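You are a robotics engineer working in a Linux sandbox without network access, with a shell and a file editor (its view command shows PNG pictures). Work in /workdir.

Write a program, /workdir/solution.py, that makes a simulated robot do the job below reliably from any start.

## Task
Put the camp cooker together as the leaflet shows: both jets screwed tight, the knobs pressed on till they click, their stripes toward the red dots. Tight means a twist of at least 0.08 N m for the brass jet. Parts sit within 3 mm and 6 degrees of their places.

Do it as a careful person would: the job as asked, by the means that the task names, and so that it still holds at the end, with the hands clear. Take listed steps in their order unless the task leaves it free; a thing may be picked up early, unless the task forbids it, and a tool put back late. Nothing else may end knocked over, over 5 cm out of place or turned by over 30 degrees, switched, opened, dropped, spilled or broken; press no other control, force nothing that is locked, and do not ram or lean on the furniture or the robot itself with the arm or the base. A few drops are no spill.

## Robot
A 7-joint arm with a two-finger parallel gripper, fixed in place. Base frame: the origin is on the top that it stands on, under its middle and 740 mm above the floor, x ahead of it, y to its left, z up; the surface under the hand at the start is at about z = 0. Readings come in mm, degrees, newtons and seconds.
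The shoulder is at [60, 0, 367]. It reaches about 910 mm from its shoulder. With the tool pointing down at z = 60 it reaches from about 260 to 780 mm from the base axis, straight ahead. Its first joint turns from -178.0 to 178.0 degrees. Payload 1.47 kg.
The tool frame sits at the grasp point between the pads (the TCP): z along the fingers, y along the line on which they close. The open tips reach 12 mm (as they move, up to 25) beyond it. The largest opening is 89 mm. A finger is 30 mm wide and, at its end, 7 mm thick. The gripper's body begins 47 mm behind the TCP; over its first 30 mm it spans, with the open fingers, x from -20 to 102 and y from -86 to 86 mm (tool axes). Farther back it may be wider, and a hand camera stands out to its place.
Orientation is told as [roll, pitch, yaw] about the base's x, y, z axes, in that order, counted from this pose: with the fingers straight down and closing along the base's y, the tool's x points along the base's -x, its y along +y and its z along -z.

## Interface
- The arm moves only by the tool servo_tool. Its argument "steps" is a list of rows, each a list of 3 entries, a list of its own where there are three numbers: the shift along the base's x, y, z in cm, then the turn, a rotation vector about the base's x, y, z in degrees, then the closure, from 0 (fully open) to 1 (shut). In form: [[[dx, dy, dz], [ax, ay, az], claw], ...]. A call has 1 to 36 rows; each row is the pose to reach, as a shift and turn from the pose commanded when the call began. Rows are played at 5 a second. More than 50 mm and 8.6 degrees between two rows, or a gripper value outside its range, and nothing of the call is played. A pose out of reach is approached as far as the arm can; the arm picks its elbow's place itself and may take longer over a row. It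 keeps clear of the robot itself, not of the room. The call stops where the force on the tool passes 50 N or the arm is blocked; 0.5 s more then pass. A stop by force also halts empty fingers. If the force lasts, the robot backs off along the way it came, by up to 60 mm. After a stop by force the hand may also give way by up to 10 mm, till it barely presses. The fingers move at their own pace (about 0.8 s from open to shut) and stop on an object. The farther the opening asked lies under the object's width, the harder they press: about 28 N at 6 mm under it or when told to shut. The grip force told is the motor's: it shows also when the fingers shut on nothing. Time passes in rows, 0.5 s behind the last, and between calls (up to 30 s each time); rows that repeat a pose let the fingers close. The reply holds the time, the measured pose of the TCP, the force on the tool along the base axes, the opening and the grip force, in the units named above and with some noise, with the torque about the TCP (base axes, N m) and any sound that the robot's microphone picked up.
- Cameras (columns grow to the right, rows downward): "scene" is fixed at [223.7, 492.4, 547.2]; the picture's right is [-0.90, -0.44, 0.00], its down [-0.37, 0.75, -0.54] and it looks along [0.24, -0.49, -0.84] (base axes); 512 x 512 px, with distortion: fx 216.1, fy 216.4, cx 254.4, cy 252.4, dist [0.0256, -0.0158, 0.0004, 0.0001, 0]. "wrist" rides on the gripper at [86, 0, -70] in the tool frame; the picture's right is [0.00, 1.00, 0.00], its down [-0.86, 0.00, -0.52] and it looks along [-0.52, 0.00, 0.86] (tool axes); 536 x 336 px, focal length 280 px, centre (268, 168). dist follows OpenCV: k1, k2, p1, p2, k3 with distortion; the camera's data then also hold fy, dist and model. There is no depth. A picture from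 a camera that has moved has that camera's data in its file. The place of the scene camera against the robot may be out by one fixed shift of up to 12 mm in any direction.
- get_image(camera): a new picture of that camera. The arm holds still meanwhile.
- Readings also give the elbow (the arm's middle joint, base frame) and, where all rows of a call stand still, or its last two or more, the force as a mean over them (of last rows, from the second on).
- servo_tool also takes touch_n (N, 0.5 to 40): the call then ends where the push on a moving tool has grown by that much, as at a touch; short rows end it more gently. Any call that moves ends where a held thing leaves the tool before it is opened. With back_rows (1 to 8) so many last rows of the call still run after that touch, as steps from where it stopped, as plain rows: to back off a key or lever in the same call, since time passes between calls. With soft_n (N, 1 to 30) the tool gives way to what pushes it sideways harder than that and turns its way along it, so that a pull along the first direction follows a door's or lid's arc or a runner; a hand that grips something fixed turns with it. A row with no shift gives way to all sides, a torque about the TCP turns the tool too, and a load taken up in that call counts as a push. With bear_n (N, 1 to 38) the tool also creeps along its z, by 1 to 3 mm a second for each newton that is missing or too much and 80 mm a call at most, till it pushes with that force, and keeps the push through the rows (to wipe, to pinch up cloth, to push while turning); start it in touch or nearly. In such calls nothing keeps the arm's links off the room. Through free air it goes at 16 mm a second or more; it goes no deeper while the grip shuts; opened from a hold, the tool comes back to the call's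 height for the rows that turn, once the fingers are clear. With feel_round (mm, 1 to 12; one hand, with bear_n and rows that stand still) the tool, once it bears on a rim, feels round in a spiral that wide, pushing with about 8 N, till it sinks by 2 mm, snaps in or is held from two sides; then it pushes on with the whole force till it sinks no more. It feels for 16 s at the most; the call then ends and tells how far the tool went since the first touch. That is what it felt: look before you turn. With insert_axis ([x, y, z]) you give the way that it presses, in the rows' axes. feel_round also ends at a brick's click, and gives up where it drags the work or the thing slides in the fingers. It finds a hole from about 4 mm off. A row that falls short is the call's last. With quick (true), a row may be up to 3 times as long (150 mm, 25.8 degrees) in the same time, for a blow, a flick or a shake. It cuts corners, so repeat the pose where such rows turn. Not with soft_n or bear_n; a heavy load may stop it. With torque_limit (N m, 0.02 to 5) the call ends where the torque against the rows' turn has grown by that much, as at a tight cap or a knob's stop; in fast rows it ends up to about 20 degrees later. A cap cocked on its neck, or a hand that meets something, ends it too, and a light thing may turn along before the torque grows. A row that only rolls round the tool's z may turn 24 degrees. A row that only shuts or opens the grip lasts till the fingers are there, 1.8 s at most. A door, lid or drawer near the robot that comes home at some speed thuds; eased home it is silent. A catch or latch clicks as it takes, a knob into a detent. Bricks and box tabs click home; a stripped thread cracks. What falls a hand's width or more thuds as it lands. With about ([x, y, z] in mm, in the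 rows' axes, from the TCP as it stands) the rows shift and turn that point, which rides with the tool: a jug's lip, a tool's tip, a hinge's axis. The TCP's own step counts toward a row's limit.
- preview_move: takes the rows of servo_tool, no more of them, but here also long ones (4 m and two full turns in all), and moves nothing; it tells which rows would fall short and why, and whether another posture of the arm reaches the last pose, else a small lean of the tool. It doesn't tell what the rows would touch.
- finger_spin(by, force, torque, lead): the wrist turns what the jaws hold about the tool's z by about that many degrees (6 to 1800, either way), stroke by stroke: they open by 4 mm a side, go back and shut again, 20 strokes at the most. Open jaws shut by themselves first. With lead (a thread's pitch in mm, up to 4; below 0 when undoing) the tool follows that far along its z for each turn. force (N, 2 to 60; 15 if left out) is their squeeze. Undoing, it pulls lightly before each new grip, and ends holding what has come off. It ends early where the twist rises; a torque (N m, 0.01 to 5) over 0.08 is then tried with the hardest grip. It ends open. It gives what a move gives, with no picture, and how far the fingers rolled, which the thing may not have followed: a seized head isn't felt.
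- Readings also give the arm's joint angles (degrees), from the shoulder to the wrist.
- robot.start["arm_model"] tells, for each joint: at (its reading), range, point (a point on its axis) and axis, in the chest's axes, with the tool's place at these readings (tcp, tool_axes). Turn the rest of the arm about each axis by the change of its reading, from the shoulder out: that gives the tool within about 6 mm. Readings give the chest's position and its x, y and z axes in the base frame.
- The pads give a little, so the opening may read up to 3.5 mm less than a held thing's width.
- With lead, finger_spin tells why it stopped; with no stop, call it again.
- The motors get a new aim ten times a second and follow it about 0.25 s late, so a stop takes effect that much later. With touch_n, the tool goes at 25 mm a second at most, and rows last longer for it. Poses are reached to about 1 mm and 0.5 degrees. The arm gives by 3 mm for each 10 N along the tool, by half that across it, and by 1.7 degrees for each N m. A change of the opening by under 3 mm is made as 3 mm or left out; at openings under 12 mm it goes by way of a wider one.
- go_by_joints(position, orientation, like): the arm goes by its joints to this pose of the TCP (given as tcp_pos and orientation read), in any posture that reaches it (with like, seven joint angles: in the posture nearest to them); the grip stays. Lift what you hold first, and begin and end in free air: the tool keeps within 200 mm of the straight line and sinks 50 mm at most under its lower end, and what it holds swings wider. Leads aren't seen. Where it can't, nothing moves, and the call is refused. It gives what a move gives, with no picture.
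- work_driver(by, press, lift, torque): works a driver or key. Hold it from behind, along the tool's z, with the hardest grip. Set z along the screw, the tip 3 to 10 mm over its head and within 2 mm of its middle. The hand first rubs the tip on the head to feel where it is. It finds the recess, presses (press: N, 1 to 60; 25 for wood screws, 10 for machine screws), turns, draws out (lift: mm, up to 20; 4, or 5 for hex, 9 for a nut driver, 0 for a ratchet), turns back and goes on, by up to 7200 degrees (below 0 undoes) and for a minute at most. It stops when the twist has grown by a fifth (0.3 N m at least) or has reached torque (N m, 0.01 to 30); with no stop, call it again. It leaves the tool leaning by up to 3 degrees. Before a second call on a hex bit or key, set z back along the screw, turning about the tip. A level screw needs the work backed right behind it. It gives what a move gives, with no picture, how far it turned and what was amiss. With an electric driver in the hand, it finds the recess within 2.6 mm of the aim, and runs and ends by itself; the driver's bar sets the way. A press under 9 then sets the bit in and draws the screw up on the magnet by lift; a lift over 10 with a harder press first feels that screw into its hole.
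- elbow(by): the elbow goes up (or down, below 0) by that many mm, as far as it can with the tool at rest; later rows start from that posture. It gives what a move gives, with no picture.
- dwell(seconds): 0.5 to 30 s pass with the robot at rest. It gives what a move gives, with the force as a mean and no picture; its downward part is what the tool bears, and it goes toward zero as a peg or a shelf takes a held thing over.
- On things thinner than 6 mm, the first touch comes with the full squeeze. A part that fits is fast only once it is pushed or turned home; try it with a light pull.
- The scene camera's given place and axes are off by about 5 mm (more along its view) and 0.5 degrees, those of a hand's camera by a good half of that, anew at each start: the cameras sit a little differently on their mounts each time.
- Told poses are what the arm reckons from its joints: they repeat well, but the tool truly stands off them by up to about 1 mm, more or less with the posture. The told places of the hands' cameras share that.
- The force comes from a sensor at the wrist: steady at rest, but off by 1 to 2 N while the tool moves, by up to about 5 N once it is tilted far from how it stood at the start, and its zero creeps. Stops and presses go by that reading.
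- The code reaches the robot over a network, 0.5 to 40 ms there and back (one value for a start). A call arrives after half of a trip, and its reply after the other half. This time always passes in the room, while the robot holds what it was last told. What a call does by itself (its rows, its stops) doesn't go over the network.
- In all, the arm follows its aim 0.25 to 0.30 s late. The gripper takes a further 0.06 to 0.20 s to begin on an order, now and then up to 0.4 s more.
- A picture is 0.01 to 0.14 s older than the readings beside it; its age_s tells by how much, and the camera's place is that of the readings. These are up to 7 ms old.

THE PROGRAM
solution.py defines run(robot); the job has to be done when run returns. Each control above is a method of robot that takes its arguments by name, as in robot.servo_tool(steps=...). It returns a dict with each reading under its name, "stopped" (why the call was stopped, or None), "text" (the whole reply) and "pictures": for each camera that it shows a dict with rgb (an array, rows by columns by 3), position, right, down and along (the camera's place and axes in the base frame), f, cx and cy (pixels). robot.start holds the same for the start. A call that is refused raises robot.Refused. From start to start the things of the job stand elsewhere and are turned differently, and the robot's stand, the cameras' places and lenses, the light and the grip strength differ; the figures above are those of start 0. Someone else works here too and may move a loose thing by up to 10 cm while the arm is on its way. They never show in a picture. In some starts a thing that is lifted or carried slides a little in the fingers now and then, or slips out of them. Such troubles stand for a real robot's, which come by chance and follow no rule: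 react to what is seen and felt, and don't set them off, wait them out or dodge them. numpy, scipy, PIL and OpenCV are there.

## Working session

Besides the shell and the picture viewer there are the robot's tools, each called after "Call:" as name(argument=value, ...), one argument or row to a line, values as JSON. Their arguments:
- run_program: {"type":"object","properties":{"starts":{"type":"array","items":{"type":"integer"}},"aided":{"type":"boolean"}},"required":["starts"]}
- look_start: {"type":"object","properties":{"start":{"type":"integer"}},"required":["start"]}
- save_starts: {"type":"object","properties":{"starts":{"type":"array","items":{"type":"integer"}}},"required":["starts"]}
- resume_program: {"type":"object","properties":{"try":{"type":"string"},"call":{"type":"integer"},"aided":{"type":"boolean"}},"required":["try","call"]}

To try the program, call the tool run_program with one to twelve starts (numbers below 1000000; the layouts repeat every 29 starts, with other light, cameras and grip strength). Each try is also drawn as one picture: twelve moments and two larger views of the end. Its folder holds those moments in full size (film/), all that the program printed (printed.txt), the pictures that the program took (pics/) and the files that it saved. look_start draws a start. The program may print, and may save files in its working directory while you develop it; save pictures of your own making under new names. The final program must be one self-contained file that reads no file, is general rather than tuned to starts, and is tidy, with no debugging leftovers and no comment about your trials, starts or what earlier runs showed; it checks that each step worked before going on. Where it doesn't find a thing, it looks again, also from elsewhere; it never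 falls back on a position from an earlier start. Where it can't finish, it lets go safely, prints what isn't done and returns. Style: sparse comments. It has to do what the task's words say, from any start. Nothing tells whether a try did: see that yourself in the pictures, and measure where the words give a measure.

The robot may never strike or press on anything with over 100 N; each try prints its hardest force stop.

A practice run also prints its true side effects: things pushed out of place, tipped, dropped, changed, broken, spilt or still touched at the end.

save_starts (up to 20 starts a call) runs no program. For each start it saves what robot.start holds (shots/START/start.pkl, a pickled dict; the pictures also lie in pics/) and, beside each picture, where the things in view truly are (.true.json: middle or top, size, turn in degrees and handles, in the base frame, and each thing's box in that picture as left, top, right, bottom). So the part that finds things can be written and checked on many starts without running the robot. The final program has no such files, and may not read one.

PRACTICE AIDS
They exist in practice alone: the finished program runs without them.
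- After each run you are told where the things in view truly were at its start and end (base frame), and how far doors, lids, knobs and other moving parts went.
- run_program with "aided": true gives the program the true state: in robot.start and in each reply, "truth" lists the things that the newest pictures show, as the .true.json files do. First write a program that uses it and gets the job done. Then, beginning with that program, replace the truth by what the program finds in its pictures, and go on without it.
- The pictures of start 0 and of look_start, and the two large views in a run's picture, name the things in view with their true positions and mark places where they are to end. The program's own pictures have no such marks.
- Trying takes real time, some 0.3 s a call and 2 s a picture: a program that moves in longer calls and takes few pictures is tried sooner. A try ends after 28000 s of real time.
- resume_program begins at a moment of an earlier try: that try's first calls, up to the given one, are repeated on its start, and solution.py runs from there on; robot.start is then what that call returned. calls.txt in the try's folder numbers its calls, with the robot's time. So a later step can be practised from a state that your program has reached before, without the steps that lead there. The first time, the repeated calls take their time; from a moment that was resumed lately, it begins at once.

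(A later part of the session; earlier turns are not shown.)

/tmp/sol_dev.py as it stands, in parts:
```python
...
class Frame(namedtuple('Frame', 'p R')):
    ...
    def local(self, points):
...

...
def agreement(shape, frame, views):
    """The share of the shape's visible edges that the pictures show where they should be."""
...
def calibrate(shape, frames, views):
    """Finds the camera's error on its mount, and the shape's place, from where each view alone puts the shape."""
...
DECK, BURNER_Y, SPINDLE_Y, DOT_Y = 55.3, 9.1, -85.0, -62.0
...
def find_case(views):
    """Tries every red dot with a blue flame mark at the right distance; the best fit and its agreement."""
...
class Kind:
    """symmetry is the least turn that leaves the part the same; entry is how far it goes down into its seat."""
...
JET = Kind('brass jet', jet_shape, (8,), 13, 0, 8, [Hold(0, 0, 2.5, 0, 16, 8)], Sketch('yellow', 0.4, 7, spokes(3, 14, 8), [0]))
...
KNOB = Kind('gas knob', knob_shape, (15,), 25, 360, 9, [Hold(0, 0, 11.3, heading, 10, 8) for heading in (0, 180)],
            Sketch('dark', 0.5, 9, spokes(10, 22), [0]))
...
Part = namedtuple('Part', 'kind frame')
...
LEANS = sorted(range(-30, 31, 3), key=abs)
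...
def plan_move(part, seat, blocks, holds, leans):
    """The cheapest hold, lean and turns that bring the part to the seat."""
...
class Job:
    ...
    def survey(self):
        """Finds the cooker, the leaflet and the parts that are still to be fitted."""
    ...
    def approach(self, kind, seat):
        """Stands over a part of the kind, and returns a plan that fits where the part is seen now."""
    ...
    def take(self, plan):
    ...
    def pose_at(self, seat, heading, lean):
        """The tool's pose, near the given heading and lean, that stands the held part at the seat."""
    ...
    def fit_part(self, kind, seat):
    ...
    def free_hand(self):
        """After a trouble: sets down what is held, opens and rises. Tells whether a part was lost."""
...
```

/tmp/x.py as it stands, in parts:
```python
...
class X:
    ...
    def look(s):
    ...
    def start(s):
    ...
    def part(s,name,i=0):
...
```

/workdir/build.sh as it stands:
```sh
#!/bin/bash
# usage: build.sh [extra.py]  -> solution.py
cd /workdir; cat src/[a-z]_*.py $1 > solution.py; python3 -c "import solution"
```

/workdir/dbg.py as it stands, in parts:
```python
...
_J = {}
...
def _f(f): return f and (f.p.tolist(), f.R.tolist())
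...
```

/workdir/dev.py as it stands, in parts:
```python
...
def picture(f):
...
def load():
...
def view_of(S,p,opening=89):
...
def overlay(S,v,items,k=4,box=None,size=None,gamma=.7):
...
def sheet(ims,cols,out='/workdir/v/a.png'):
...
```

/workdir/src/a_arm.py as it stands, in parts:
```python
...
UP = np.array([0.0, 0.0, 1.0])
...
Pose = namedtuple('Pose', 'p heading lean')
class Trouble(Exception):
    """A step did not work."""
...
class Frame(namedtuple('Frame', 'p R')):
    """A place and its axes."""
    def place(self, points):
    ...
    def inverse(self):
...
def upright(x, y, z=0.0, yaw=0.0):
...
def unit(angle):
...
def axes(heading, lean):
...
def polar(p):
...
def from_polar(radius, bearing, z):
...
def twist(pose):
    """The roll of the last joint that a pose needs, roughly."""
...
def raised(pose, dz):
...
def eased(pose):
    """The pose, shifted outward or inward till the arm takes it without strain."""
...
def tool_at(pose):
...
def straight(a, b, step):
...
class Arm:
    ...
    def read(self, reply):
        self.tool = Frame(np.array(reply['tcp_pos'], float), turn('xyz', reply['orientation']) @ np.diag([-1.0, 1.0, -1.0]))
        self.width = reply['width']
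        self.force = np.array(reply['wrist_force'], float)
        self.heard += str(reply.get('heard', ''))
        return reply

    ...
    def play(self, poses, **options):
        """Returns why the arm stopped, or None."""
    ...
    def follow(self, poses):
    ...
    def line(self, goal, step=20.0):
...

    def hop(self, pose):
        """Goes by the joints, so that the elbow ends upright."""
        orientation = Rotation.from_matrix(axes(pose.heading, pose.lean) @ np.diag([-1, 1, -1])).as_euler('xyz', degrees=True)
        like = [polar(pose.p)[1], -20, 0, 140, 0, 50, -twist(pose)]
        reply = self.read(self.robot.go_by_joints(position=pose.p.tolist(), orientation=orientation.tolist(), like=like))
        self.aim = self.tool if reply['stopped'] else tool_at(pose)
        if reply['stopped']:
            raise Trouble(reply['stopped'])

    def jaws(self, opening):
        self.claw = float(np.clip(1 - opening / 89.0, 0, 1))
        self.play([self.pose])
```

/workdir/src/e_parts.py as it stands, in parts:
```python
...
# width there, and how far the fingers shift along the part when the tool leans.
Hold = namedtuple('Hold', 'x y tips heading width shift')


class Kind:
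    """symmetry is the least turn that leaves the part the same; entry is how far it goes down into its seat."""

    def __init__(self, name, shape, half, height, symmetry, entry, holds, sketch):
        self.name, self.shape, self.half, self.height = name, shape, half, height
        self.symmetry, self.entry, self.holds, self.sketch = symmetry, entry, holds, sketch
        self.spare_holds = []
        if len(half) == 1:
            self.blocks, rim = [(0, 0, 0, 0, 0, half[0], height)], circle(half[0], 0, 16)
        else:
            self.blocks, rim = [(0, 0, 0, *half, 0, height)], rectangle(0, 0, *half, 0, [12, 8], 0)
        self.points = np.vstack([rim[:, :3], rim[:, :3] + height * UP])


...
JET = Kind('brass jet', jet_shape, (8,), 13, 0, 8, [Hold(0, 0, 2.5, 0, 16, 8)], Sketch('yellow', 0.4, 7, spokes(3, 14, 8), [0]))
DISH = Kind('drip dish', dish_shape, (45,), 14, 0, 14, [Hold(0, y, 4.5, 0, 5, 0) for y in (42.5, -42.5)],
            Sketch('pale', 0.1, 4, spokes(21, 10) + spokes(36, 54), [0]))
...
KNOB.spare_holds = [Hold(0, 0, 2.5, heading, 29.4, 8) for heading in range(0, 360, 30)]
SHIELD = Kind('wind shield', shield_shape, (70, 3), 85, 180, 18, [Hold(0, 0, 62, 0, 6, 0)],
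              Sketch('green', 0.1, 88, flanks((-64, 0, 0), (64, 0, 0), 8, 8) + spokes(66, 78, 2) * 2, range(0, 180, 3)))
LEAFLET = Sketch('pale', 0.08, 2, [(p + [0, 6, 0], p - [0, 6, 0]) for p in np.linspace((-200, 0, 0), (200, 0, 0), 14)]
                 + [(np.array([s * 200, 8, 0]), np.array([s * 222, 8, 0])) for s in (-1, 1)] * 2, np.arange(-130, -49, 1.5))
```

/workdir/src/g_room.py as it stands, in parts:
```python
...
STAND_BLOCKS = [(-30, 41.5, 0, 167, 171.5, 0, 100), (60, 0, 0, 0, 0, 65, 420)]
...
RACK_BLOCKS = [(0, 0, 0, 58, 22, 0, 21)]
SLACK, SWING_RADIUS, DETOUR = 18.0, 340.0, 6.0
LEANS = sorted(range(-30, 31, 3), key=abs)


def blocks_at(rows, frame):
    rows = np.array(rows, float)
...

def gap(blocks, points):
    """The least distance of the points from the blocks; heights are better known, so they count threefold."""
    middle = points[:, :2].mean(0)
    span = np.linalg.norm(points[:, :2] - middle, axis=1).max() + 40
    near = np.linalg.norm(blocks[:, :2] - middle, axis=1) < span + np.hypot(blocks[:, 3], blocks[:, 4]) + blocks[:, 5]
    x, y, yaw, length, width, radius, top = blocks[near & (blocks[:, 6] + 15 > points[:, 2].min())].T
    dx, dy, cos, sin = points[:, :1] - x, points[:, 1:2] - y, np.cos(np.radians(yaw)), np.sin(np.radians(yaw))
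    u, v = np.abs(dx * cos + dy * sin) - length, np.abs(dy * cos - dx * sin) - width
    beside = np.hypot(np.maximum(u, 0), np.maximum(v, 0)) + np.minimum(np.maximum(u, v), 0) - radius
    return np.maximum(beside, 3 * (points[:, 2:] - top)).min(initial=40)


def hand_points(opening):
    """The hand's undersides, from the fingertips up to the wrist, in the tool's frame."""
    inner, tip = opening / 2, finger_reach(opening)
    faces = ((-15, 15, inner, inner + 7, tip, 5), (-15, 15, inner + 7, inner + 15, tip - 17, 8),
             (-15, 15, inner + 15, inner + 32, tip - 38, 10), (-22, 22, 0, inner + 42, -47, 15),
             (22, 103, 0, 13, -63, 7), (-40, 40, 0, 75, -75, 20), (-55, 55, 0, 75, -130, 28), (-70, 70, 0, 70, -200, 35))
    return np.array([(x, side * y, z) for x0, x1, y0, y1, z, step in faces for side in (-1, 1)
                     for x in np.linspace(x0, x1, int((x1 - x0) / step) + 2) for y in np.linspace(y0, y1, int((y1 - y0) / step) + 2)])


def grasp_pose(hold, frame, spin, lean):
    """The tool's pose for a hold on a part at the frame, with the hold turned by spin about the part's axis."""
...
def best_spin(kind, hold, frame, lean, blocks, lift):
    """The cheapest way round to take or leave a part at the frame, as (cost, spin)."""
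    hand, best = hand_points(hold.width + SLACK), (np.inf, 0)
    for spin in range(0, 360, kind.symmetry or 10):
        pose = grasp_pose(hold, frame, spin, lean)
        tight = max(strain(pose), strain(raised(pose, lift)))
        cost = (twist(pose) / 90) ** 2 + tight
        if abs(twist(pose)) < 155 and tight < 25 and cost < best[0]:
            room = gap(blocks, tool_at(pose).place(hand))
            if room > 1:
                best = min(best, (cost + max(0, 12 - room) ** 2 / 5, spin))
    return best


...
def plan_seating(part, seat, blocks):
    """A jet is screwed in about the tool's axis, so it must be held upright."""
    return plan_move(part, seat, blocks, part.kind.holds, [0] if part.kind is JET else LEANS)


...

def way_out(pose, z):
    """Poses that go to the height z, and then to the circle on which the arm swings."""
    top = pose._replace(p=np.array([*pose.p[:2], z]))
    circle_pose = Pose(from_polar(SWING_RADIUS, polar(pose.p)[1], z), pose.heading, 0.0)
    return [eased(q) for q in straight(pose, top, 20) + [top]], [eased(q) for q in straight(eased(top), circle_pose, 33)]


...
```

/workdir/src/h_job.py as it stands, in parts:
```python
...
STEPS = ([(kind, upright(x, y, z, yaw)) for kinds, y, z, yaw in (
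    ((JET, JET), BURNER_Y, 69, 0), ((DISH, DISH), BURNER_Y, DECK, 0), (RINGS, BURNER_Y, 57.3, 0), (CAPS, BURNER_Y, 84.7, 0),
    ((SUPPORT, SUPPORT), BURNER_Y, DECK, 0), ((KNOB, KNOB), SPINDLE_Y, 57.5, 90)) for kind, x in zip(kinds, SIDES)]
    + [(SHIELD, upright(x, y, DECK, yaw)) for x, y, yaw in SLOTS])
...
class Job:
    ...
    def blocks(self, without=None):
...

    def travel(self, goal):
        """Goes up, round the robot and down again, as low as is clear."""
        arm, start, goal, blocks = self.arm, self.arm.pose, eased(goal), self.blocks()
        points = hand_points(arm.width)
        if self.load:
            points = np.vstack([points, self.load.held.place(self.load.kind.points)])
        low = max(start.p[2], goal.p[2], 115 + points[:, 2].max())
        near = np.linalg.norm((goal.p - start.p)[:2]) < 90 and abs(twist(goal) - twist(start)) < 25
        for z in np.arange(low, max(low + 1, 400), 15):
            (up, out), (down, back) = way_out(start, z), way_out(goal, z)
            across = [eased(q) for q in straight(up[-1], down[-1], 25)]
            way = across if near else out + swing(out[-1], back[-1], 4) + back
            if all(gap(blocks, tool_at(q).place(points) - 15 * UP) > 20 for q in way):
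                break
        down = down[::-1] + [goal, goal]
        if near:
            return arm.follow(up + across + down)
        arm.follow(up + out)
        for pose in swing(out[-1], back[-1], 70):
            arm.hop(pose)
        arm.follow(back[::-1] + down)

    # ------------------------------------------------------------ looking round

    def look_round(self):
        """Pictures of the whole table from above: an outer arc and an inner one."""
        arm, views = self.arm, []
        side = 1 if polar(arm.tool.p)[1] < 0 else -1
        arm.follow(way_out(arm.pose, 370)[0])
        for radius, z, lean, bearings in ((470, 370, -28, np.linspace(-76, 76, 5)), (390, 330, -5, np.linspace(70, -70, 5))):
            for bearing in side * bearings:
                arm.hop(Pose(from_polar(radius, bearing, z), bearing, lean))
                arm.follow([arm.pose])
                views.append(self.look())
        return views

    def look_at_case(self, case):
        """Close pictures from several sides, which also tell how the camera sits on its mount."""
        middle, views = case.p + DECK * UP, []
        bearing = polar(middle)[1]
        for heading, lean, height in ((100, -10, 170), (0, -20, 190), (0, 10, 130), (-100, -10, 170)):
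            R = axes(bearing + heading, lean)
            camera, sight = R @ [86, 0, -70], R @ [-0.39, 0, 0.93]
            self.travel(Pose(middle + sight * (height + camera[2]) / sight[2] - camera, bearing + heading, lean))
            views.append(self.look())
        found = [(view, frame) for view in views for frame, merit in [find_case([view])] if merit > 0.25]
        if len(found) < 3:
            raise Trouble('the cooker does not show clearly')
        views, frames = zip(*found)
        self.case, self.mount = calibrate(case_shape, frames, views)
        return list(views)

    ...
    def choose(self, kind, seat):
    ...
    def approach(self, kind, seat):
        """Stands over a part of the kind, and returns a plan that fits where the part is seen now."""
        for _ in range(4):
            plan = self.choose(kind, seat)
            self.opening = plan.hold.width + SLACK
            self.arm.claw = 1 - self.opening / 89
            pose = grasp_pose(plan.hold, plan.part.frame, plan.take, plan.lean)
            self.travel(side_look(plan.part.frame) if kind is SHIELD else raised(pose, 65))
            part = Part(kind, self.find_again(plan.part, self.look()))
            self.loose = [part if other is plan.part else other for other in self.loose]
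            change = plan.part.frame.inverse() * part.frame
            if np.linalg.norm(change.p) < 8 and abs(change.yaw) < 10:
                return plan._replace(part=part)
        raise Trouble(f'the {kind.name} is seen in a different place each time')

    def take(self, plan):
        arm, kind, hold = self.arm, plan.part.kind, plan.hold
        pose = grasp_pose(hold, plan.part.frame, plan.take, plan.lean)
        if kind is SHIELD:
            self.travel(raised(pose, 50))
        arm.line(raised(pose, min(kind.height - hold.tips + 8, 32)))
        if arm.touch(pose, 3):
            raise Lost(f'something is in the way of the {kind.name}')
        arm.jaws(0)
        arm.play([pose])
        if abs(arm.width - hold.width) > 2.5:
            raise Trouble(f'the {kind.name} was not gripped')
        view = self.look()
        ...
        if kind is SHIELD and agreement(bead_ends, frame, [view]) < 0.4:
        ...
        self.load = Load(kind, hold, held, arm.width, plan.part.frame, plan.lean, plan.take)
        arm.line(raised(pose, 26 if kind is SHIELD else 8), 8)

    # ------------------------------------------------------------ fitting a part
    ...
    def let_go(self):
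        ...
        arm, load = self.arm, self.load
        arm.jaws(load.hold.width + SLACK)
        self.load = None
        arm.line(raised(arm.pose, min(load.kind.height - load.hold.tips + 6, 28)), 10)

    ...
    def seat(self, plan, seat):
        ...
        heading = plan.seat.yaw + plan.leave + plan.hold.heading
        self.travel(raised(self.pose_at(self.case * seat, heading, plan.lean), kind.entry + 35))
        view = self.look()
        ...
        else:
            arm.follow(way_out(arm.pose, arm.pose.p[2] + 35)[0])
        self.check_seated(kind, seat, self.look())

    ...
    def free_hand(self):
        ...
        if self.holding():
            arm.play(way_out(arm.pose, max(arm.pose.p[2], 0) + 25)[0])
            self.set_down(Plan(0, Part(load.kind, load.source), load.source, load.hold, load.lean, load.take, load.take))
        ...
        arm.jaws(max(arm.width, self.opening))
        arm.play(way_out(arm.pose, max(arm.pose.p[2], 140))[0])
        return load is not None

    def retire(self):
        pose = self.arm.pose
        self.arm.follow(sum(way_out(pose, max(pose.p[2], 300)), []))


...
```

```bash
cd /workdir && cp -r src src_v1 && python3 - <<'P'
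import re
def sub(f,a,b):
    s=open(f).read(); assert a in s,(f,a); open(f,'w').write(s.replace(a,b))
def cut(f,a,b,new):
    s=open(f).read(); i=s.index(a); j=s.index(b,i) if b else len(s); open(f,'w').write(s[:i]+new+s[j:])
A='src/a_arm.py'
sub(A,"        self.width = reply['width']\n","        self.width, self.joints = reply['width'], np.array(reply['joint angles'], float)\n")
cut(A,"    def hop(self, pose):","    def jaws",'''    def hop(self, pose, like=None):
        """Goes by the joints, so that the elbow ends upright."""
        orientation = Rotation.from_matrix(axes(pose.heading, pose.lean) @ np.diag([-1, 1, -1])).as_euler('xyz', degrees=True)
        like = like or [polar(pose.p)[1], -20, 0, 140, 0, 50, -twist(pose)]
        reply = self.read(self.robot.go_by_joints(position=pose.p.tolist(), orientation=orientation.tolist(), like=like))
        self.aim = self.tool if reply['stopped'] else tool_at(pose)
        if reply['stopped']:
            raise Trouble(reply['stopped'])

    def glide(self, way, step):
        """Follows a way round the robot; the elbow sags sideways in a swing, and is set upright again."""
        rows = [row for a, b in zip([self.pose] + way, way) for row in straight(a, b, step)]
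        while rows:
            swung = [abs(polar(row.p)[1] - polar(self.aim.p)[1]) > 35 for row in rows]
            count = swung.index(True) + 1 if any(swung) else len(rows)
            self.follow(rows[:count])
            rows, (first, second, third, *rest) = rows[count:], self.joints.tolist()
            if abs(third) > 14:
                self.hop(self.pose, [first + third, second, 0, *rest])

''')
G='src/g_room.py'
sub(G,"SLACK, SWING_RADIUS, DETOUR = 18.0, 340.0, 6.0","DETOUR = 6.0")
cut(G,"def gap(blocks, points):","def hand_points",'''def distances(blocks, points):
    """How far each point is beside each block near by, and how far above its top."""
    middle = points[:, :2].mean(0)
    span = np.linalg.norm(points[:, :2] - middle, axis=1).max() + 40
    near = np.linalg.norm(blocks[:, :2] - middle, axis=1) < span + np.hypot(blocks[:, 3], blocks[:, 4]) + blocks[:, 5]
    x, y, yaw, length, width, radius, top = blocks[near & (blocks[:, 6] + 70 > points[:, 2].min())].T
    dx, dy, cos, sin = points[:, :1] - x, points[:, 1:2] - y, np.cos(np.radians(yaw)), np.sin(np.radians(yaw))
    u, v = np.abs(dx * cos + dy * sin) - length, np.abs(dy * cos - dx * sin) - width
    return np.hypot(np.maximum(u, 0), np.maximum(v, 0)) + np.minimum(np.maximum(u, v), 0) - radius, points[:, 2:] - top


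def gap(blocks, points):
    """The least distance of the points from the blocks; heights are better known, so they count threefold."""
    beside, above = distances(blocks, points)
    return np.maximum(beside, 3 * above).min(initial=40)


''')
sub(G,"hand_points(hold.width + SLACK), (np.inf, 0)","hand_points(hold.width + kind.slack), (np.inf, 0)")
cut(G,"def way_out",None,'''def rise(pose, z):
    """Poses that go up to the height z, or as straight up as the arm can."""
    top = raised(pose, max(z - pose.p[2], 0))
    return [eased(q) for q in straight(pose, top, 20) + [top]]


def clear_height(pose, points, blocks, margin, over):
    """The least height at which the points ride over the table and over all blocks within the margin."""
    for limit in (-np.inf, 0):
        placed = tool_at(eased(pose)).place(points)
        beside, above = distances(blocks, placed)
        pose = raised(pose, max(over - above[beside < margin].min(initial=placed[:, 2].min()), limit))
    return pose.p[2]


def route(start, goal, points, blocks, step, over):
    """The lowest of some curves round the robot, each following the height of what lies under it."""
    a, b = (np.array([*polar(q.p), twist(q), q.lean]) for q in (start, goal))
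    length = np.hypot(b[0] - a[0], np.radians(b[1] - a[1]) * (a[0] + b[0]) / 2)
    turning = np.hypot(b[1] + b[2] - a[1] - a[2], b[3] - a[3])
    times = np.linspace(0, 1, int(max(1.3 * length / step, turning / 7)) + 2)
    best = np.inf, []
    for bulge in (0, -0.15, 0.15, -0.3, 0.3):
        radius, bearing, roll, lean = (a + times[:, None] * (b - a)).T
        radius = np.clip(radius + bulge * length * np.sin(np.pi * times), min(a[0], b[0], 270), max(a[0], b[0], 480))
        poses = [Pose(from_polar(r, angle, over + 20), angle + t, tilt) for r, angle, t, tilt in zip(radius, bearing, roll, lean)]
        heights = np.array([clear_height(q, points, blocks, 0.6 * step, over) for q in poses])
        heights[[0, -1]] = np.maximum(heights[[0, -1]], [start.p[2], goal.p[2]])
        apart = np.abs(np.subtract.outer(*[np.arange(len(times))] * 2))
        heights = (heights - 0.9 * step * np.maximum(apart - 1, 0)).max(1)
        cost = heights.mean() + 40 * abs(bulge)
        if cost < best[0]:
            best = cost, [eased(raised(q, z - q.p[2])) for q, z in zip(poses, heights)]
    way = best[1]
    return rise(start, way[0].p[2]) + way[1:] + rise(goal, way[-1].p[2])[::-1] + [goal, goal]
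''')
E='src/e_parts.py'
sub(E,"        self.spare_holds = []\n","        self.spare_holds, self.slack = [], 18.0\n")
sub(E,"        self.points = np.vstack([rim[:, :3], rim[:, :3] + height * UP])","        self.points = np.vstack([rim[:, :3], rim[::2, :3] / 2, rim[:, :3] + height * UP])")
sub(E,"[Hold(0, 0, 62, 0, 6, 0)],","[Hold(0, 0, 38, 0, 2, 0)],")
sub(E,"LEAFLET = Sketch","SHIELD.slack = 13.0\nLEAFLET = Sketch")
H='src/h_job.py'
cut(H,"    def travel(self, goal):","    # ------------------------------------------------------------ looking round",'''    def travel(self, goal):
        """A load is carried slowly and low, so that it comes to no harm if it slips."""
        points, step, over = hand_points(max(self.arm.width, 89 * (1 - self.arm.claw))), 45, 60
        if self.load:
            points, step, over = np.vstack([points, self.load.held.place(self.load.kind.points)]), 22, 12
        self.arm.glide(route(self.arm.pose, eased(goal), points, self.blocks(), step, over), step)

''')
sub(H,"arm.follow(way_out(arm.pose, 370)[0])","arm.follow(rise(arm.pose, 370))")
sub(H,"self.opening = plan.hold.width + SLACK","self.opening = plan.hold.width + kind.slack")
sub(H,"""            self.travel(raised(pose, 50))
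        arm.line(raised(pose, min(kind.height - hold.tips + 8, 32)))
""","""            self.travel(raised(pose, 70))
        arm.line(raised(pose, kind.height - hold.tips + 8))
""")
sub(H,"""        arm.line(raised(pose, 26 if kind is SHIELD else 8), 8)
""","""        away = max(0, 8 - gap(np.array(STAND_BLOCKS, float), plan.part.frame.place(kind.points)))
        arm.line(raised(pose._replace(p=pose.p + away * unit(polar(pose.p)[1])), 26 if kind is SHIELD else 5), 8)
""")
sub(H,"arm.jaws(load.hold.width + SLACK)","arm.jaws(load.hold.width + load.kind.slack)")
sub(H,"arm.line(raised(arm.pose, min(load.kind.height - load.hold.tips + 6, 28)), 10)","arm.line(raised(arm.pose, load.kind.height - load.hold.tips + 6), 10)")
sub(H,"kind.entry + 35))","kind.entry + 20))")
sub(H,"arm.follow(way_out(arm.pose, arm.pose.p[2] + 35)[0])","arm.follow(rise(arm.pose, arm.pose.p[2] + 35))")
sub(H,"arm.play(way_out(arm.pose, max(arm.pose.p[2], 0) + 25)[0])","arm.play(rise(arm.pose, arm.pose.p[2] + 10))")
sub(H,"arm.play(way_out(arm.pose, max(arm.pose.p[2], 140))[0])","arm.play(rise(arm.pose, 140))")
sub(H,"self.arm.follow(sum(way_out(pose, max(pose.p[2], 300)), []))","self.arm.follow(rise(pose, 300))")
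P
./build.sh && cat > /tmp/t.py <<'P'
import json,dev,time,numpy as np
S=dev.load(); globals().update({k:v for k,v in S.items() if not k.startswith('__')})
d=[v for v in json.load(open('runs/023_start7/snap.json')).values() if v['done']==0][0]
F=lambda f:Frame(np.array(f[0]),np.array(f[1])); K={k.name:k for k,_ in STEPS}
job=Job.__new__(Job); job.case,job.leaflet=F(d['case']),F(d['leaflet']); job.loose=[Part(K[n],F(f)) for n,f in d['loose']]; job.table=[np.array(p) for p in d['table']]; job.rack=[F(f) for f in d['rack']]; job.done=[]
for kind,seat in STEPS:
    p=job.choose(kind,job.case*seat); job.loose=[q for q in job.loose if q is not p.part]
    a,b=grasp_pose(p.hold,p.part.frame,p.take,p.lean),grasp_pose(p.hold,p.seat,p.leave,p.lean)
    held=tool_at(a).inverse()*p.part.frame; pts=np.vstack([hand_points(p.hold.width),held.place(kind.points)])
    t=time.time(); w=route(raised(a,26 if kind is SHIELD else 5),eased(raised(b,kind.entry+20)),pts,job.blocks(),22,12)
    print(kind.name,'%.0f %d %.1fs'%(p.cost,p.lean,time.time()-t),' '.join('%d'%(tool_at(q)*held).p[2] for q in w))
    job.done.append((kind,seat))
P
cp /tmp/t.py t_route.py; python3 t_route.py
```

```text
brass jet 2 0 0.1s 12 12 12 12 12 12 17 34 36 36 36 36 36 34 14 12 12 26 43 45 45 45 45 65 85 85 85 85 85 85 88 96 96 96 96 96 96
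brass jet 2 0 0.1s 12 12 12 12 12 12 12 12 24 26 26 26 26 26 31 51 71 71 71 71 67 67 76 78 78 78 78 76 67 67 74 74 74 80 88 96 96 96 96 96 96
drip dish 3 0 0.1s 22 40 58 58 78 98 102 103 103 103 103 103 103 103 103 102 102 102 102 102 102 85 93 93 93 93 93 93 93 93 93 80 74 93 93 93 93 93 93 93 93 93 89 89
drip dish 3 0 0.1s 22 40 58 76 94 112 129 129 129 129 129 110 90 85 85 85 85 85 85 85 85 81 81 81 81 81 81 81 93 93 93 93 93 93 93 93 89 89
large burner ring 0 0 0.1s 12 12 12 12 12 12 12 26 26 26 26 28 48 67 85 85 85 85 85 85 85 93 93 93 93 93 93 93 89 89
small burner ring 0 0 0.1s 16 28 28 45 65 85 85 85 85 85 85 85 78 78 78 78 67 74 81 81 93 93 93 93 93 93 89 89
large burner cap 6 12 0.1s 22 40 58 76 94 112 112 112 92 72 52 32 13 12 22 41 61 81 85 85 85 103 103 103 111 111 111 111 111 111
small burner cap 0 0 0.1s 12 12 24 44 64 81 85 85 85 85 85 85 78 78 78 78 78 74 77 83 103 103 103 111 111 111 111 111 111
pan support 0 0 0.1s 12 12 12 12 12 12 12 12 12 12 25 45 65 85 85 85 85 85 91 111 111 111 111 111 111 111 111 111 111 111 111 111 111 97 83 83
pan support 0 0 0.0s 16 27 27 47 67 85 85 85 91 111 111 111 111 111 111 111 111 111 97 83 83
gas knob 1 0 0.1s 12 12 12 12 12 12 12 12 12 12 12 12 12 12 25 45 65 85 85 85 85 85 78 86 86 86 86 86 86
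gas knob 7 15 0.1s 12 12 12 12 12 25 45 65 85 85 85 85 85 88 94 94 94 94 88 88 88 88 68 78 86 86 86 86 86 86
wind shield 40 30 0.1s 49 66 83 83 102 102 102 102 102 102 102 102 102 102 94 94 94 94 94 94 94 75 75 78 98 98 111 129 129 129 129 129 129 129 109 109 109 93 93Traceback (most recent call last):
  File "/workdir/t_route.py", line 7, in <module>
    p=job.choose(kind,job.case*seat); job.loose=[q for q in job.loose if q is not p.part]
  File "/tmp/sol_dev.py", line 946, in choose
    raise Trouble(f'no clear way to move the {kind.name}')
sol.Trouble: no clear way to move the wind shield
```

```bash
cd /workdir && cat > ed.py <<'P'
def sub(f,a,b):
    f='/workdir/'+f if f.startswith('src') or f.endswith('.py') else __import__('glob').glob(f'/workdir/src/{f}_*.py')[0]
    s=open(f).read(); assert s.count(a)>=1,(f,a); open(f,'w').write(s.replace(a,b))
def cut(f,a,b,new):
    f='/workdir/'+f if f.startswith('src') or f.endswith('.py') else __import__('glob').glob(f'/workdir/src/{f}_*.py')[0]
    s=open(f).read(); i=s.index(a); j=s.index(b,i) if b else len(s); open(f,'w').write(s[:i]+new+s[j:])
P
python3 - <<'P'
from ed import *
sub('g',"(-15, 15, inner + 15, inner + 32, tip - 38, 10), (-22, 22, 0, inner + 42, -47, 15),","(-15, 15, inner + 15, inner + 26, tip - 45, 10), (-22, 22, 0, inner + 42, -44, 15),")
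P
python3 t_route.py | tail -4
```

```text
wind shield 6 0 0.1s 49 66 83 83 102 102 102 102 102 102 102 102 102 102 94 94 94 94 94 94 74 67 78 98 98 111 129 129 129 129 129 129 129 109 109 109 93 93
wind shield 7 0 0.1s 38 38 47 67 85 85 85 85 85 85 85 85 85 85 93 93 93 93 93 93
wind shield 15 12 0.1s 48 64 80 96 112 112 132 152 152 152 152 152 152 152 152 132 129 129 129 109 89 85 85 85 85 85 85 85 85 93 93 93 93 93 93
wind shield 0 0 0.1s 38 38 39 39 39 39 39 53 73 92 112 132 152 152 152 152 152 152 152 152 152 152 132 112 93 93
```

```bash
cd /workdir && cat > t_plan.py <<'P'
import pickle,dev,sys,numpy as np
S=dev.load(); globals().update({k:v for k,v in S.items() if not k.startswith('__')})
T=pickle.load(open('truth.pkl','rb')); K={k.name:k for k,_ in STEPS}
only=sys.argv[1] if len(sys.argv)>1 else ''
def job_of(s):
    job=Job.__new__(Job); job.loose=[]; job.done=[]; job.leaflet=None
    for t in T[s]:
        f=upright(*t['centre'][:2],0,t['yaw'])
        if t['name']=='cooker case': job.case=f*upright(-6,0)
        elif 'leaflet' in t['name']: job.leaflet=f*upright(0,-96)
        elif t['name'] in K: job.loose.append(Part(K[t['name']],f*upright(0,0,6*(K[t['name']] is SHIELD),90*(K[t['name']] is KNOB))))
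    job.table=[p.frame.p for p in job.loose]; job.rack=[p.frame for p in job.loose if p.kind is SHIELD]
    return job
if __name__=='__main__':
  for s in range(20):
    job=job_of(s); out=[]
    for kind,seat in STEPS:
        if only in kind.name:
            try:
                p=job.choose(kind,job.case*seat); job.loose=[q for q in job.loose if q is not p.part]
                a,b=grasp_pose(p.hold,p.part.frame,p.take,p.lean),grasp_pose(p.hold,p.seat,p.leave,p.lean)
                if only or p.cost>10: out.append('%s c%.0f l%d r%d>%d t%d>%d|'%('' if only else kind.name[-7:],p.cost,p.lean,polar(a.p)[0],polar(b.p)[0],twist(a),twist(b)))
            except Trouble as e: out.append('NONE|' if only else '')
        else: job.loose=[q for q in job.loose if q.kind is not kind]
        job.done.append((kind,seat))
    print(s,*out)
P
python3 t_plan.py shield
```

```text
0  c10 l0 r524>364 t50>-56|  c10 l6 r558>202 t52>4|  c10 l0 r591>361 t55>52|  c1 l0 r626>293 t57>76|
1  c9 l0 r411>406 t22>-49|  c8 l0 r429>266 t27>2|  c9 l0 r450>416 t32>57|  c1 l0 r474>359 t36>78|
2  c9 l0 r478>307 t47>-43|  c9 l0 r509>248 t50>25|  c9 l0 r542>334 t53>67|  c1 l0 r576>310 t55>-85|
3  c9 l0 r581>461 t34>-49|  c9 l0 r605>303 t37>-5|  c9 l0 r632>469 t40>55|  c1 l0 r660>404 t43>73|
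4  c9 l0 r560>423 t34>-63|  c11 l6 r586>200 t38>-17|  c9 l0 r611>403 t41>43|  c1 l0 r639>310 t44>62|
5  c9 l0 r456>287 t21>-38|  c9 l0 r515>263 t34>31|  c10 l0 r473>324 t26>72|  c1 l0 r493>314 t30>-79|
6  c9 l0 r427>318 t70>-47|  c9 l0 r548>229 t75>21|  c10 l0 r467>336 t72>63|  c2 l0 r507>299 t73>89|
7  c7 l0 r533>239 t29>-7|  c10 l0 r556>423 t33>-56|  c15 l12 r584>192 t36>51|  c0 l0 r606>307 t40>29|
8  c9 l0 r473>346 t22>-45|  c9 l0 r534>253 t35>16|  c10 l0 r491>366 t27>63|  c1 l0 r512>328 t31>88|
9  c7 l0 r534>332 t59>-45|  c9 l0 r431>246 t50>19|  c10 l0 r464>353 t53>64|  c1 l0 r498>318 t56>89|
10  c9 l0 r398>342 t51>-35|  c9 l0 r503>305 t60>23|  c9 l0 r432>382 t54>72|  c1 l0 r467>367 t57>-84|
11  c9 l0 r484>403 t31>-52|  c8 l0 r507>245 t35>0|  c9 l0 r533>406 t39>54|  c1 l0 r560>342 t42>75|
12  c10 l0 r492>365 t40>-52|  c9 l0 r520>221 t43>7|  c10 l0 r550>369 t47>55|  c1 l0 r581>311 t49>79|
13  c9 l0 r534>454 t6>-46|  c8 l0 r541>313 t11>-1|  c9 l0 r550>468 t15>58|  c1 l0 r563>409 t19>76|
14  c9 l0 r413>327 t41>-42|  c9 l0 r441>262 t45>22|  c9 l0 r472>355 t49>67|  c1 l0 r505>328 t52>-87|
15  c10 l0 r365>276 t31>-39|  c8 l0 r388>255 t36>33|  c11 l0 r414>311 t41>72|  c1 l0 r443>303 t45>-78|
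16  c9 l0 r473>320 t28>-45|  c7 l0 r493>244 t32>22|  c10 l0 r518>343 t36>65|  c1 l0 r544>312 t40>-88|
17  c7 l0 r542>391 t16>-34|  c8 l0 r591>339 t28>17|  c11 l0 r555>431 t20>71|  c1 l0 r572>410 t24>-87|
18  c11 l0 r557>442 t57>-45|  c7 l0 r592>310 t59>0|  c11 l0 r629>459 t61>59|  c1 l0 r666>404 t63>78|
19  c7 l0 r497>338 t50>-47|  c10 l0 r600>238 t58>16|  c10 l0 r531>355 t53>62|  c1 l0 r564>314 t56>87|
```

```bash
cd /workdir && python3 - <<'P'
from ed import *
sub('e',"        self.spare_holds, self.slack = [], 18.0\n","        self.spare_holds, self.slack, self.leans = [], 18.0, LEANS\n")
sub('e',"class Kind:","LEANS = sorted(range(-30, 31, 3), key=abs)\n\n\nclass Kind:")
sub('e',"Hold = namedtuple('Hold', 'x y tips heading width shift')\n\n\n","Hold = namedtuple('Hold', 'x y tips heading width shift')\n")
sub('g',"LEANS = sorted(range(-30, 31, 3), key=abs)\n","")
sub('e',"[Hold(0, 0, 38, 0, 2, 0)],","[Hold(0, 0, 34, 0, 2, 0)],")
sub('e',"SHIELD.slack = 13.0\n","SHIELD.slack, SHIELD.leans = 13.0, LEANS[:11]\n")
sub('e',"DISH = Kind(","JET.leans = [0]\nDISH = Kind(")
sub('g','''    """A jet is screwed in about the tool's axis, so it must be held upright."""
    return plan_move(part, seat, blocks, part.kind.holds, [0] if part.kind is JET else LEANS)''','''    return plan_move(part, seat, blocks, part.kind.holds, part.kind.leans)''')
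cut('h',"    def look_at_case(self, case):","        found = [(view, frame)",'''    def look_at(self, point):
        """Close pictures of a point from several sides."""
        bearing, views = polar(point)[1], []
        for heading, lean, height in ((100, -10, 170), (0, -20, 190), (0, 10, 130), (-100, -10, 170)):
            R = axes(bearing + heading, lean)
            camera, sight = R @ [86, 0, -70], R @ [-0.39, 0, 0.93]
            pose = Pose(point + sight * (height + camera[2]) / sight[2] - camera, bearing + heading, lean)
            self.travel(raised(pose, max(clear_height(pose, hand_points(89), self.blocks(), 25, 30) - pose.p[2], 0)))
            views.append(self.look())
        return views

    def look_at_case(self, case):
        """The pictures also tell how the camera sits on its mount."""
        views = self.look_at(case.p + DECK * UP)
''')
P
cat > drill0.py <<'E'

# drill: every part is dropped somewhere on its way, pictured, and then put right with the truth if it stands upright
import json as _js, random as _rd
_D = []
def _drop_travel(job, goal, rng):
    points = np.vstack([hand_points(job.arm.width), job.load.held.place(job.load.kind.points)])
    way = route(job.arm.pose, eased(goal), points, job.blocks(), 22, 12)
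    k = rng.randrange(2, len(way) + 1)
    job.arm.glide(way[:max(k - 3, 1)], 22)
    rows = [r for a, b in zip([job.arm.pose] + way[max(k - 3, 1):k + 2], way[max(k - 3, 1):k + 2]) for r in straight(a, b, 22)] or [job.arm.pose]
    rows = rows[:8]
    arm = job.arm; w = arm.width
    steps = [[((tool_at(q).p - arm.aim.p) / 10).tolist(), Rotation.from_matrix(tool_at(q).R @ arm.aim.R.T).as_rotvec(degrees=True).tolist(),
              1.0 if i < len(rows) - 3 else 1 - (w + 12) / 89] for i, q in enumerate(rows)]
    arm.read(arm.robot.servo_tool(steps=steps)); arm.aim = arm.tool; arm.claw = 1 - (w + 12) / 89
    return k / len(way)
E
cat > /tmp/x2.py <<'E'
def _run(robot):
    job = Job(robot); job.survey(); arm = job.arm; rng = _rd.Random(int(job.case.p[0] * 100))
    for i, (kind, seat) in enumerate(STEPS[:12]):
        try:
            if i % 2 == 0:
                job.fit_part(kind, seat); job.done.append((kind, seat)); continue
            plan = job.approach(kind, job.case * seat); job.take(plan)
            goal = raised(job.pose_at(plan.seat, plan.seat.yaw + plan.leave + plan.hold.heading, plan.lean), kind.entry + 20)
            frac = _drop_travel(job, goal, rng)
            at = arm.tool * job.load.held; job.load = None
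            arm.play(rise(arm.pose, arm.pose.p[2] + 60)); arm.jaws(89)
            on = np.all(np.abs(job.case.local(at.p)[:2]) < [178, 105])
            views = job.look_at(at.p * [1, 1, 0] + UP * DECK * on)
            T = [t for t in _J['truth'] if t['name'] == kind.name]
            t = min(T, key=lambda t: np.linalg.norm(t['centre'][:2] - at.p[:2])) if T else None
            print(kind.name, '%.2f' % frac, at.p, t and (np.array(t['centre']) - at.p * [1, 1, 0], t['tilt']))
            _D.append(dict(kind=kind.name, at=_f(at), truth=t, views=[(v.rgb.round().astype(np.uint8), _f(v.told), _f(v.tool), v.f, v.centre.tolist()) for v in views],
                           mount=job.mount.tolist(), case=_f(job.case), done=[(k.name, _f(job.case * s)) for k, s in job.done], loose=[(p.kind.name, _f(p.frame)) for p in job.loose]))
            if t: job.rack.append(upright(*t['centre'][:2], max(t['centre'][2] - 10, 0)))
        except Trouble: job.free_hand()
    _pk.dump(_D, open('drops.pkl', 'wb'))
E
cat dbg.py drill0.py /tmp/x2.py > /tmp/x.py; ./build.sh dbg.py
```

```text
(no output)
```

Call:
run_program(
  starts=[2,5],
)

```text
start 2: the program ran to its end; ended at 885 s after 390 calls; force stops 0; side effects: none; picture: runs/025_start2/film.png
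truly, at the start (base frame, mm): cooker case middle [282.0, 26.0, 39.0], turned -95.0 degrees; drip dish middle [253.0, 495.0, 7.0], turned -72.0 degrees; large burner ring middle [72.0, -192.0, 17.0], turned -31.0 degrees; large burner cap middle [244.0, -416.0, 8.0], turned 52.0 degrees; pan support middle [156.0, 308.0, 31.0], turned 157.0 degrees; drip dish middle [428.0, -238.0, 7.0], turned -77.0 degrees; small burner ring middle [337.0, -281.0, 17.0], turned -89.0 degrees; small burner cap middle [170.0, -241.0, 8.0], turned 169.0 degrees; pan support middle [478.0, -408.0, 31.0], turned -92.0 degrees; wind shield middle [394.0, 342.0, 49.0], turned -87.0 degrees; wind shield middle [436.0, 344.0, 49.0], turned -87.0 degrees; wind shield middle [478.0, 346.0, 49.0], turned -87.0 degrees; wind shield middle [520.0, 348.0, 49.0], turned -87.0 degrees; brass jet middle [346.0, -191.0, 7.0], turned -21.0 degrees; gas knob middle [467.0, -121.0, 13.0], turned -47.0 degrees; brass jet middle [489.0, -326.0, 7.0], turned 168.0 degrees
truly, at the end (base frame, mm): cooker case middle [281.0, 26.0, 39.0], turned -94.0 degrees; drip dish middle [288.0, -47.0, 62.0], turned -147.0 degrees; large burner ring middle [300.0, 112.0, 74.0], turned 84.0 degrees; large burner cap middle [300.0, 112.0, 93.0], turned 147.0 degrees; pan support middle [301.0, 112.0, 86.0], turned 86.0 degrees; drip dish middle [300.0, 111.0, 62.0], turned -32.0 degrees; small burner ring middle [287.0, -47.0, 74.0], turned -53.0 degrees; small burner cap middle [288.0, -48.0, 93.0], turned -135.0 degrees; pan support middle [288.0, -47.0, 86.0], turned -94.0 degrees; wind shield middle [302.0, 192.0, 98.0], turned 176.0 degrees; wind shield middle [278.0, -128.0, 98.0], turned 176.0 degrees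; wind shield middle [381.0, 102.0, 98.0], turned -94.0 degrees; wind shield middle [370.0, -51.0, 98.0], turned 86.0 degrees; gas knob middle [206.0, 119.0, 70.0], turned -95.0 degrees; gas knob middle [194.0, -40.0, 70.0], turned -94.0 degrees; cooker leaflet middle [662.0, 14.0, 133.0], turned -96.0 degrees
[47 62s] SURVEY 16 of 16 [286.1  32.5   0.2] -94.6 [ 0.7 -1.  -0.6 -0.1  0.   0.1] [568.  30.   0.]
[320 740s] TROUBLE the wind shield was gripped off its middle
END 884.9 todo []

start 5: the program ran to its end; ended at 1532 s after 911 calls; force stops 5, the hardest at 185 N; side effects: none; picture: runs/025_start5/film.png
truly, at the start (base frame, mm): cooker case middle [277.0, 30.0, 39.0], turned -86.0 degrees; drip dish middle [176.0, 494.0, 7.0], turned 35.0 degrees; large burner ring middle [176.0, -433.0, 17.0], turned 87.0 degrees; large burner cap middle [522.0, -309.0, 8.0], turned -93.0 degrees; pan support middle [95.0, 298.0, 31.0], turned 49.0 degrees; drip dish middle [473.0, -113.0, 7.0], turned -86.0 degrees; small burner ring middle [342.0, -461.0, 17.0], turned -40.0 degrees; small burner cap middle [236.0, -268.0, 8.0], turned 124.0 degrees; pan support middle [424.0, -335.0, 31.0], turned -80.0 degrees; wind shield middle [344.0, 358.0, 49.0], turned -107.0 degrees; wind shield middle [384.0, 345.0, 49.0], turned -107.0 degrees; wind shield middle [424.0, 333.0, 49.0], turned -107.0 degrees; wind shield middle [464.0, 320.0, 49.0], turned -107.0 degrees; brass jet middle [359.0, -185.0, 7.0], turned -76.0 degrees; gas knob middle [536.0, -386.0, 13.0], turned 122.0 degrees; gas knob middle [501.0, 75.0, 13.0], turned -74.0 degrees
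truly, at the end (base frame, mm): cooker case middle [276.0, 29.0, 39.0], turned -85.0 degrees; drip dish middle [280.0, 116.0, 62.0], turned -19.0 degrees; large burner ring middle [281.0, 117.0, 74.0], turned -170.0 degrees; large burner cap middle [282.0, 117.0, 93.0], turned -56.0 degrees; pan support middle [280.0, 116.0, 86.0], turned 5.0 degrees; drip dish middle [295.0, -44.0, 62.0], turned -63.0 degrees; small burner ring middle [295.0, -44.0, 74.0], turned 6.0 degrees; small burner cap middle [295.0, -45.0, 93.0], turned 179.0 degrees; pan support middle [294.0, -43.0, 86.0], turned 5.0 degrees; wind shield middle [270.0, 196.0, 98.0], turned -175.0 degrees; wind shield middle [390.0, 344.0, 49.0], turned -109.0 degrees; wind shield middle [432.0, 330.0, 49.0], turned -109.0 degrees; wind shield middle [472.0, 317.0, 49.0], turned -109.0 degrees; gas knob middle [186.0, 108.0, 70.0], turned -86.0 degrees; gas knob middle [201.0, -51.0, 70.0], turned -86.0 degrees; shield rack middle [412.0, 337.0, 13.0], turned -109.0 degrees
[47 63s] SURVEY 15 of 16 [281.6  34.5  -0.5] -86.6 [ 2.6 -1.2  3.5  0.2 -0.6  0.9] [564.  42.   0.]
[192 468s] TROUBLE the drip dish does not go into its seat
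[378 744s] TROUBLE something is in the way of the large burner cap
[412 782s] SURVEY 10 of 10 [280.9  36.6  -1.6] -85.7 [ 2.6 -1.2  3.5  0.2 -0.6  0.9] [566.  52.   0.]
[423 804s] STOP servo_tool stopped in row 10: the held thing left the tool; the commanded pose is now the measured one [525.8, -25
[423 804s] TROUBLE stopped in row 10: the held thing left the tool; the commanded pose is now the measured one
[457 844s] SURVEY 10 of 10 [280.7  36.6  -1.8] -85.7 [ 2.6 -1.2  3.5  0.2 -0.6  0.9] [566.  52.   0.]
[587 1049s] STOP servo_tool stopped in row 6: the force on the tool passed its limit at 50 N (the readings are from after the stop
[603 1068s] GAS KNOB [505.3  72.1] cost 16 lean 0 detour r451 b9 t44 r381 b-67 t-60
[655 1145s] STOP servo_tool stopped in row 6: the force on the tool passed its limit at 50 N (the readings are from after the stop
[697 1203s] TROUBLE the cooker is not where it was
[734 1248s] SURVEY 4 of 4 [280.6  36.6  -1.6] -85.6 [ 2.6 -1.2  3.5  0.2 -0.6  0.9] [566.  52.   0.]
[794 1335s] TROUBLE the wind shield does not go into its seat
[842 1425s] TROUBLE the wind shield was gripped off its middle
[846 1432s] TROUBLE the wind shield is not where it was
[880 1467s] SURVEY 3 of 3 [280.9  36.5  -1.5] -85.6 [ 2.6 -1.2  3.5  0.2 -0.6  0.9] [566.  52.   0.]
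[888 1486s] TROUBLE the wind shield was gripped off its middle
[898 1506s] TROUBLE the wind shield was gripped off its middle
[908 1526s] TROUBLE the wind shield was gripped off its middle
END 1531.5 todo ['wind shield', 'wind shield', 'wind shield']
```

```bash
cd /workdir && cut -c1-150 runs/025_start5/log.txt | grep -v "spin\|width" | awk 'NR<=45' ; grep -A3 -B5 "STOP.*force" runs/025_start5/log.txt | cut -c1-330 | sed 's/the readings are from after.*measured one//'
```

```text
[47 63s] SURVEY 15 of 16 [281.6  34.5  -0.5] -86.6 [ 2.6 -1.2  3.5  0.2 -0.6  0.9] [564.  42.   0.]
[47 63s] BRASS JET [  52.4 -283.9] cost 2 lean 0  r284 b-91 t1 r253 b26 t-3
[53 82s]     find_again [-0.6  1.7 -0. ] [0. 0. 0.] 1.00
[58 87s]     take [-1.   0.1 -0. ] [ 0. -0.  0.] 0.59
[66 107s]     check_load [-0.   0.7 -0.8] [-0. -0. -0.] 0.95
[66 107s]     check_case [-0.5 -2.2 -0.8] [-0.   0.1 -0.2] 0.88
[68 111s]     touch [ 0.4 -0.1 13. ] [0.2 0.1 0.3] w 15.6
[71 114s]     touch [-0.   0.3 12.3] [-0.3  0.1  0.4] w 15.6
[74 118s]     touch [-0.9 -0.3 12. ] [ 0.  -0.1 -0.1] w 15.6
[77 121s]     touch [ 0.6 -0.1 12.9] [ 0.1 -0.2  0.1] w 15.6
[80 125s]     touch [ 0.1  0.2 12.8] [-0.3 -0.6  0.8] w 15.6
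[83 128s]     touch [ 0.2 -0.1 12.5] [-0.1  0.   0.6] w 15.6
[86 132s]     touch [ 0.   0.1 12.7] [-0.8 -0.7  3.9] w 15.6
[89 136s]     touch [-0.5  0.2 12.8] [ 0.1 -0.2  0.3] w 15.6
[92 140s]     touch [-0.3 -0.4  8.8] [-0.3  0.2  0.5] w 15.2
[99 242s]     check_seated [ 0.7  3.5 -0. ] [ 0. -0. -0.] 1.00
[99 242s] BRASS JET [ 360.6 -186.8] cost 2 lean 0  r353 b-31 t-38 r238 b-10 t4
[102 247s]     find_again [-2.5  0.8 -0. ] [ 0.  0. -0.] 1.00
[107 252s]     take [-1.2  0.1 -0. ] [ 0.  0. -0.] 0.41
[110 258s]     check_load [-0.   0.5 -0.3] [-0.  0. -0.] 0.95
[110 258s]     check_case [-0.4 -0.2  0.6] [-0.2  0.2 -0.4] 0.95
[112 262s]     touch [-0.   0.2 13.1] [0.4 0.5 0.5] w 15.9
[115 265s]     touch [ 0.1  0.1 13.8] [0.5 0.  0.3] w 15.9
[118 268s]     touch [-0.1 -0.3 13.6] [0.5 0.1 0. ] w 15.9
[121 272s]     touch [-0.6  0.1  9.6] [-1.6  0.4  1.8] w 15.9
[128 374s]     check_seated [ 2.6 -0.8 -0. ] [ 0.  0. -0.] 1.00
[128 374s] DRIP DISH [176.1 496.9] cost 3 lean 0  r506 b72 t-2 r245 b18 t-3
[135 386s]     find_again [-1.3 -0.9  0. ] [ 0. -0.  0.] 0.72
[140 391s]     take [ 0.   0.7 -0. ] [ 0.  0. -0.] 0.47
[144 402s]     check_load [-0.   0.5 -0.2] [ 0. -0.  0.] 0.59
[144 402s]     check_case [-0.9  1.  -0.5] [ 0.1  0.1 -0.3] 0.78
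[146 406s]     touch [ 0.3 -0.7 17.2] [0.5 0.  0.9] w 5.2
[149 411s]     touch [-1.   0.7 11.4] [ 0.3  0.5 -0.5] w 5.2
[152 414s]     touch [ 1.   0.  17.6] [ 0.6 -0.1  0.8] w 5.2
[155 419s]     touch [-0.2  0.8 15.9] [0.5 0.1 0. ] w 5.2
[158 423s]     touch [-0.7 -0.5 16.3] [0.2 0.8 0.6] w 5.2
[161 427s]     touch [ 1.1 -0.5 16.9] [ 0.8 -0.2  0.4] w 5.2
[164 431s]     touch [-0.9  0.2 16.2] [ 0.5  0.1 -0.4] w 5.2
[167 435s]     touch [-0.1  0.7 16.3] [ 0.6  0.3 -0.2] w 5.2
[170 439s]     touch [ 0.8 -0.4 17.2] [0.7 0.4 0.5] w 5.2
[173 443s]     touch [ 0.1  0.  17.4] [0.6 0.  0.5] w 5.2
[176 447s]     touch [-0.4  0.5 15.6] [ 0.4  0.3 -0.1] w 5.2
[179 451s]     touch [-0.1 -0.4 17.5] [ 0.5 -0.1  0.3] w 5.2
[182 455s]     touch [ 0.2 -0.  17.2] [0.5 0.1 0.2] w 5.2
[185 459s]     touch [-0.1 -0.5 17.2] [ 0.7  0.3 -0.4] w 5.2
[572 1032s]     touch [-0.4  0.2 13.3] [0.7 0.6 0.6] w 10.0
[575 1035s]     touch [ 0.3 -0.1 13.9] [1.1 0.3 0.6] w 10.0
[578 1039s]     touch [ 0.3 -0.5 13.8] [1.2 0.  0.5] w 10.0
[581 1042s]     touch [-0.2  0.8 13.1] [1.3 0.8 0.5] w 10.0
[584 1046s]     touch [-0.1 -0.2 14.1] [1.2 0.1 1.2] w 10.0
[587 1049s] STOP servo_tool stopped in row 6: the force on the tool passed its limit at 50 N ( [184.7, 104.5, 105.5] [1.6, 0.2, 0.3] [27.3, -17.7, 9.4, 178.7, 19.2, 33.0, 14.3] 
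[587 1049s]     touch [-0.4 -0.2 14. ] [1.6 0.2 0.3] w 10.0
[590 1053s]     touch [ 0.2 -0.2 13.8] [ 1.  -2.5  5.4] w 10.0
[593 1056s]     touch [ 0.4  0.5 13.9] [1.3 0.1 0.5] w 10.0
--
[640 1129s]     touch [-1.1 -0.6 15.1] [1.4 0.4 0.6] w 10.0
[643 1132s]     touch [ 0.8  0.8 15.1] [2.  0.6 0.2] w 10.0
[646 1135s]     touch [ 0.2 -1.  14.9] [1.3 0.3 1.1] w 10.0
[649 1138s]     touch [-0.7  1.2 14.5] [1.8 0.9 0.9] w 10.0
[652 1142s]     touch [ 0.8 -0.5 15.1] [1.6 0.4 0.5] w 10.0
[655 1145s] STOP servo_tool stopped in row 6: the force on the tool passed its limit at 50 N ( [201.1, -55.3, 105.9] [1.7, 0.3, 0.5] [-22.1, -16.7, 8.2, 177.8, -5.5, 36.0, -13.8] 
[655 1145s]     touch [-0.9 -0.5 15.1] [1.7 0.3 0.5] w 10.0
[658 1148s]     touch [ 0.1  0.2 15. ] [1.4 0.5 1.1] w 10.0
[661 1152s]     touch [ 1.4  0.2 14.2] [1.9 0.5 1.1] w 10.0
```

```bash
cd /workdir && cat > t_cal.py <<'P'
import dev,sys,glob,numpy as np
S=dev.load(); globals().update({k:v for k,v in S.items() if not k.startswith('__')})
fs=sorted(glob.glob(f'runs/{sys.argv[1]}/pics/*wrist.png'))[11:15]
views=[dev.view_of(S,dev.picture(f)) for f in fs]
found=[find_case([v]) for v in views]
for (f,m),v in zip(found,views): print(f.p,'%.1f %.2f'%(f.yaw,m),v.tool.p)
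case,mount=calibrate(case_shape,[f for f,m in found],views); print(case.p,case.yaw,mount,[round(agreement(case_shape,case,[v]),2) for v in views])
dev.sheet([dev.overlay(S,v,[(case_shape,case),(open_fingers,v.tool)],k=1.3,box=(0,0,536,336)) for v in views],2)
P
python3 t_cal.py 025_start5; grep -c . runs/025_start5/calls.txt; grep -i "N\b" runs/025_start5/calls.txt | head -5; ls runs/025_start5; sed -n 585,590p runs/025_start5/calls.txt
```

```text
[281.56  33.5    2.95] -85.4 0.71 [285.42  20.13 227.72]
[280.67  31.44   3.13] -85.5 0.74 [359.37  46.93 247.59]
[282.24  35.96   2.94] -85.2 0.76 [301.49  38.22 187.32]
[282.09  35.28   3.56] -85.3 0.75 [281.12  49.6  227.52]
[281.62  34.45  -0.74] -86.52430902622783 [ 2.21 -1.25  3.79  0.16 -0.55  0.92] [np.float64(0.93), np.float64(0.94), np.float64(0.8), np.float64(0.92)]
911
93 198.7 s finger_spin
94 224.4 s finger_spin
95 238.4 s finger_spin
122 332.6 s finger_spin
123 344.7 s finger_spin
calls.txt
film
film.png
log.txt
pics
printed.txt
snap.json
solution.py
585 1046.7 s servo_tool
586 1047.7 s servo_tool
587 1049.2 s servo_tool
588 1050.0 s servo_tool
589 1050.9 s servo_tool
590 1052.6 s servo_tool
```

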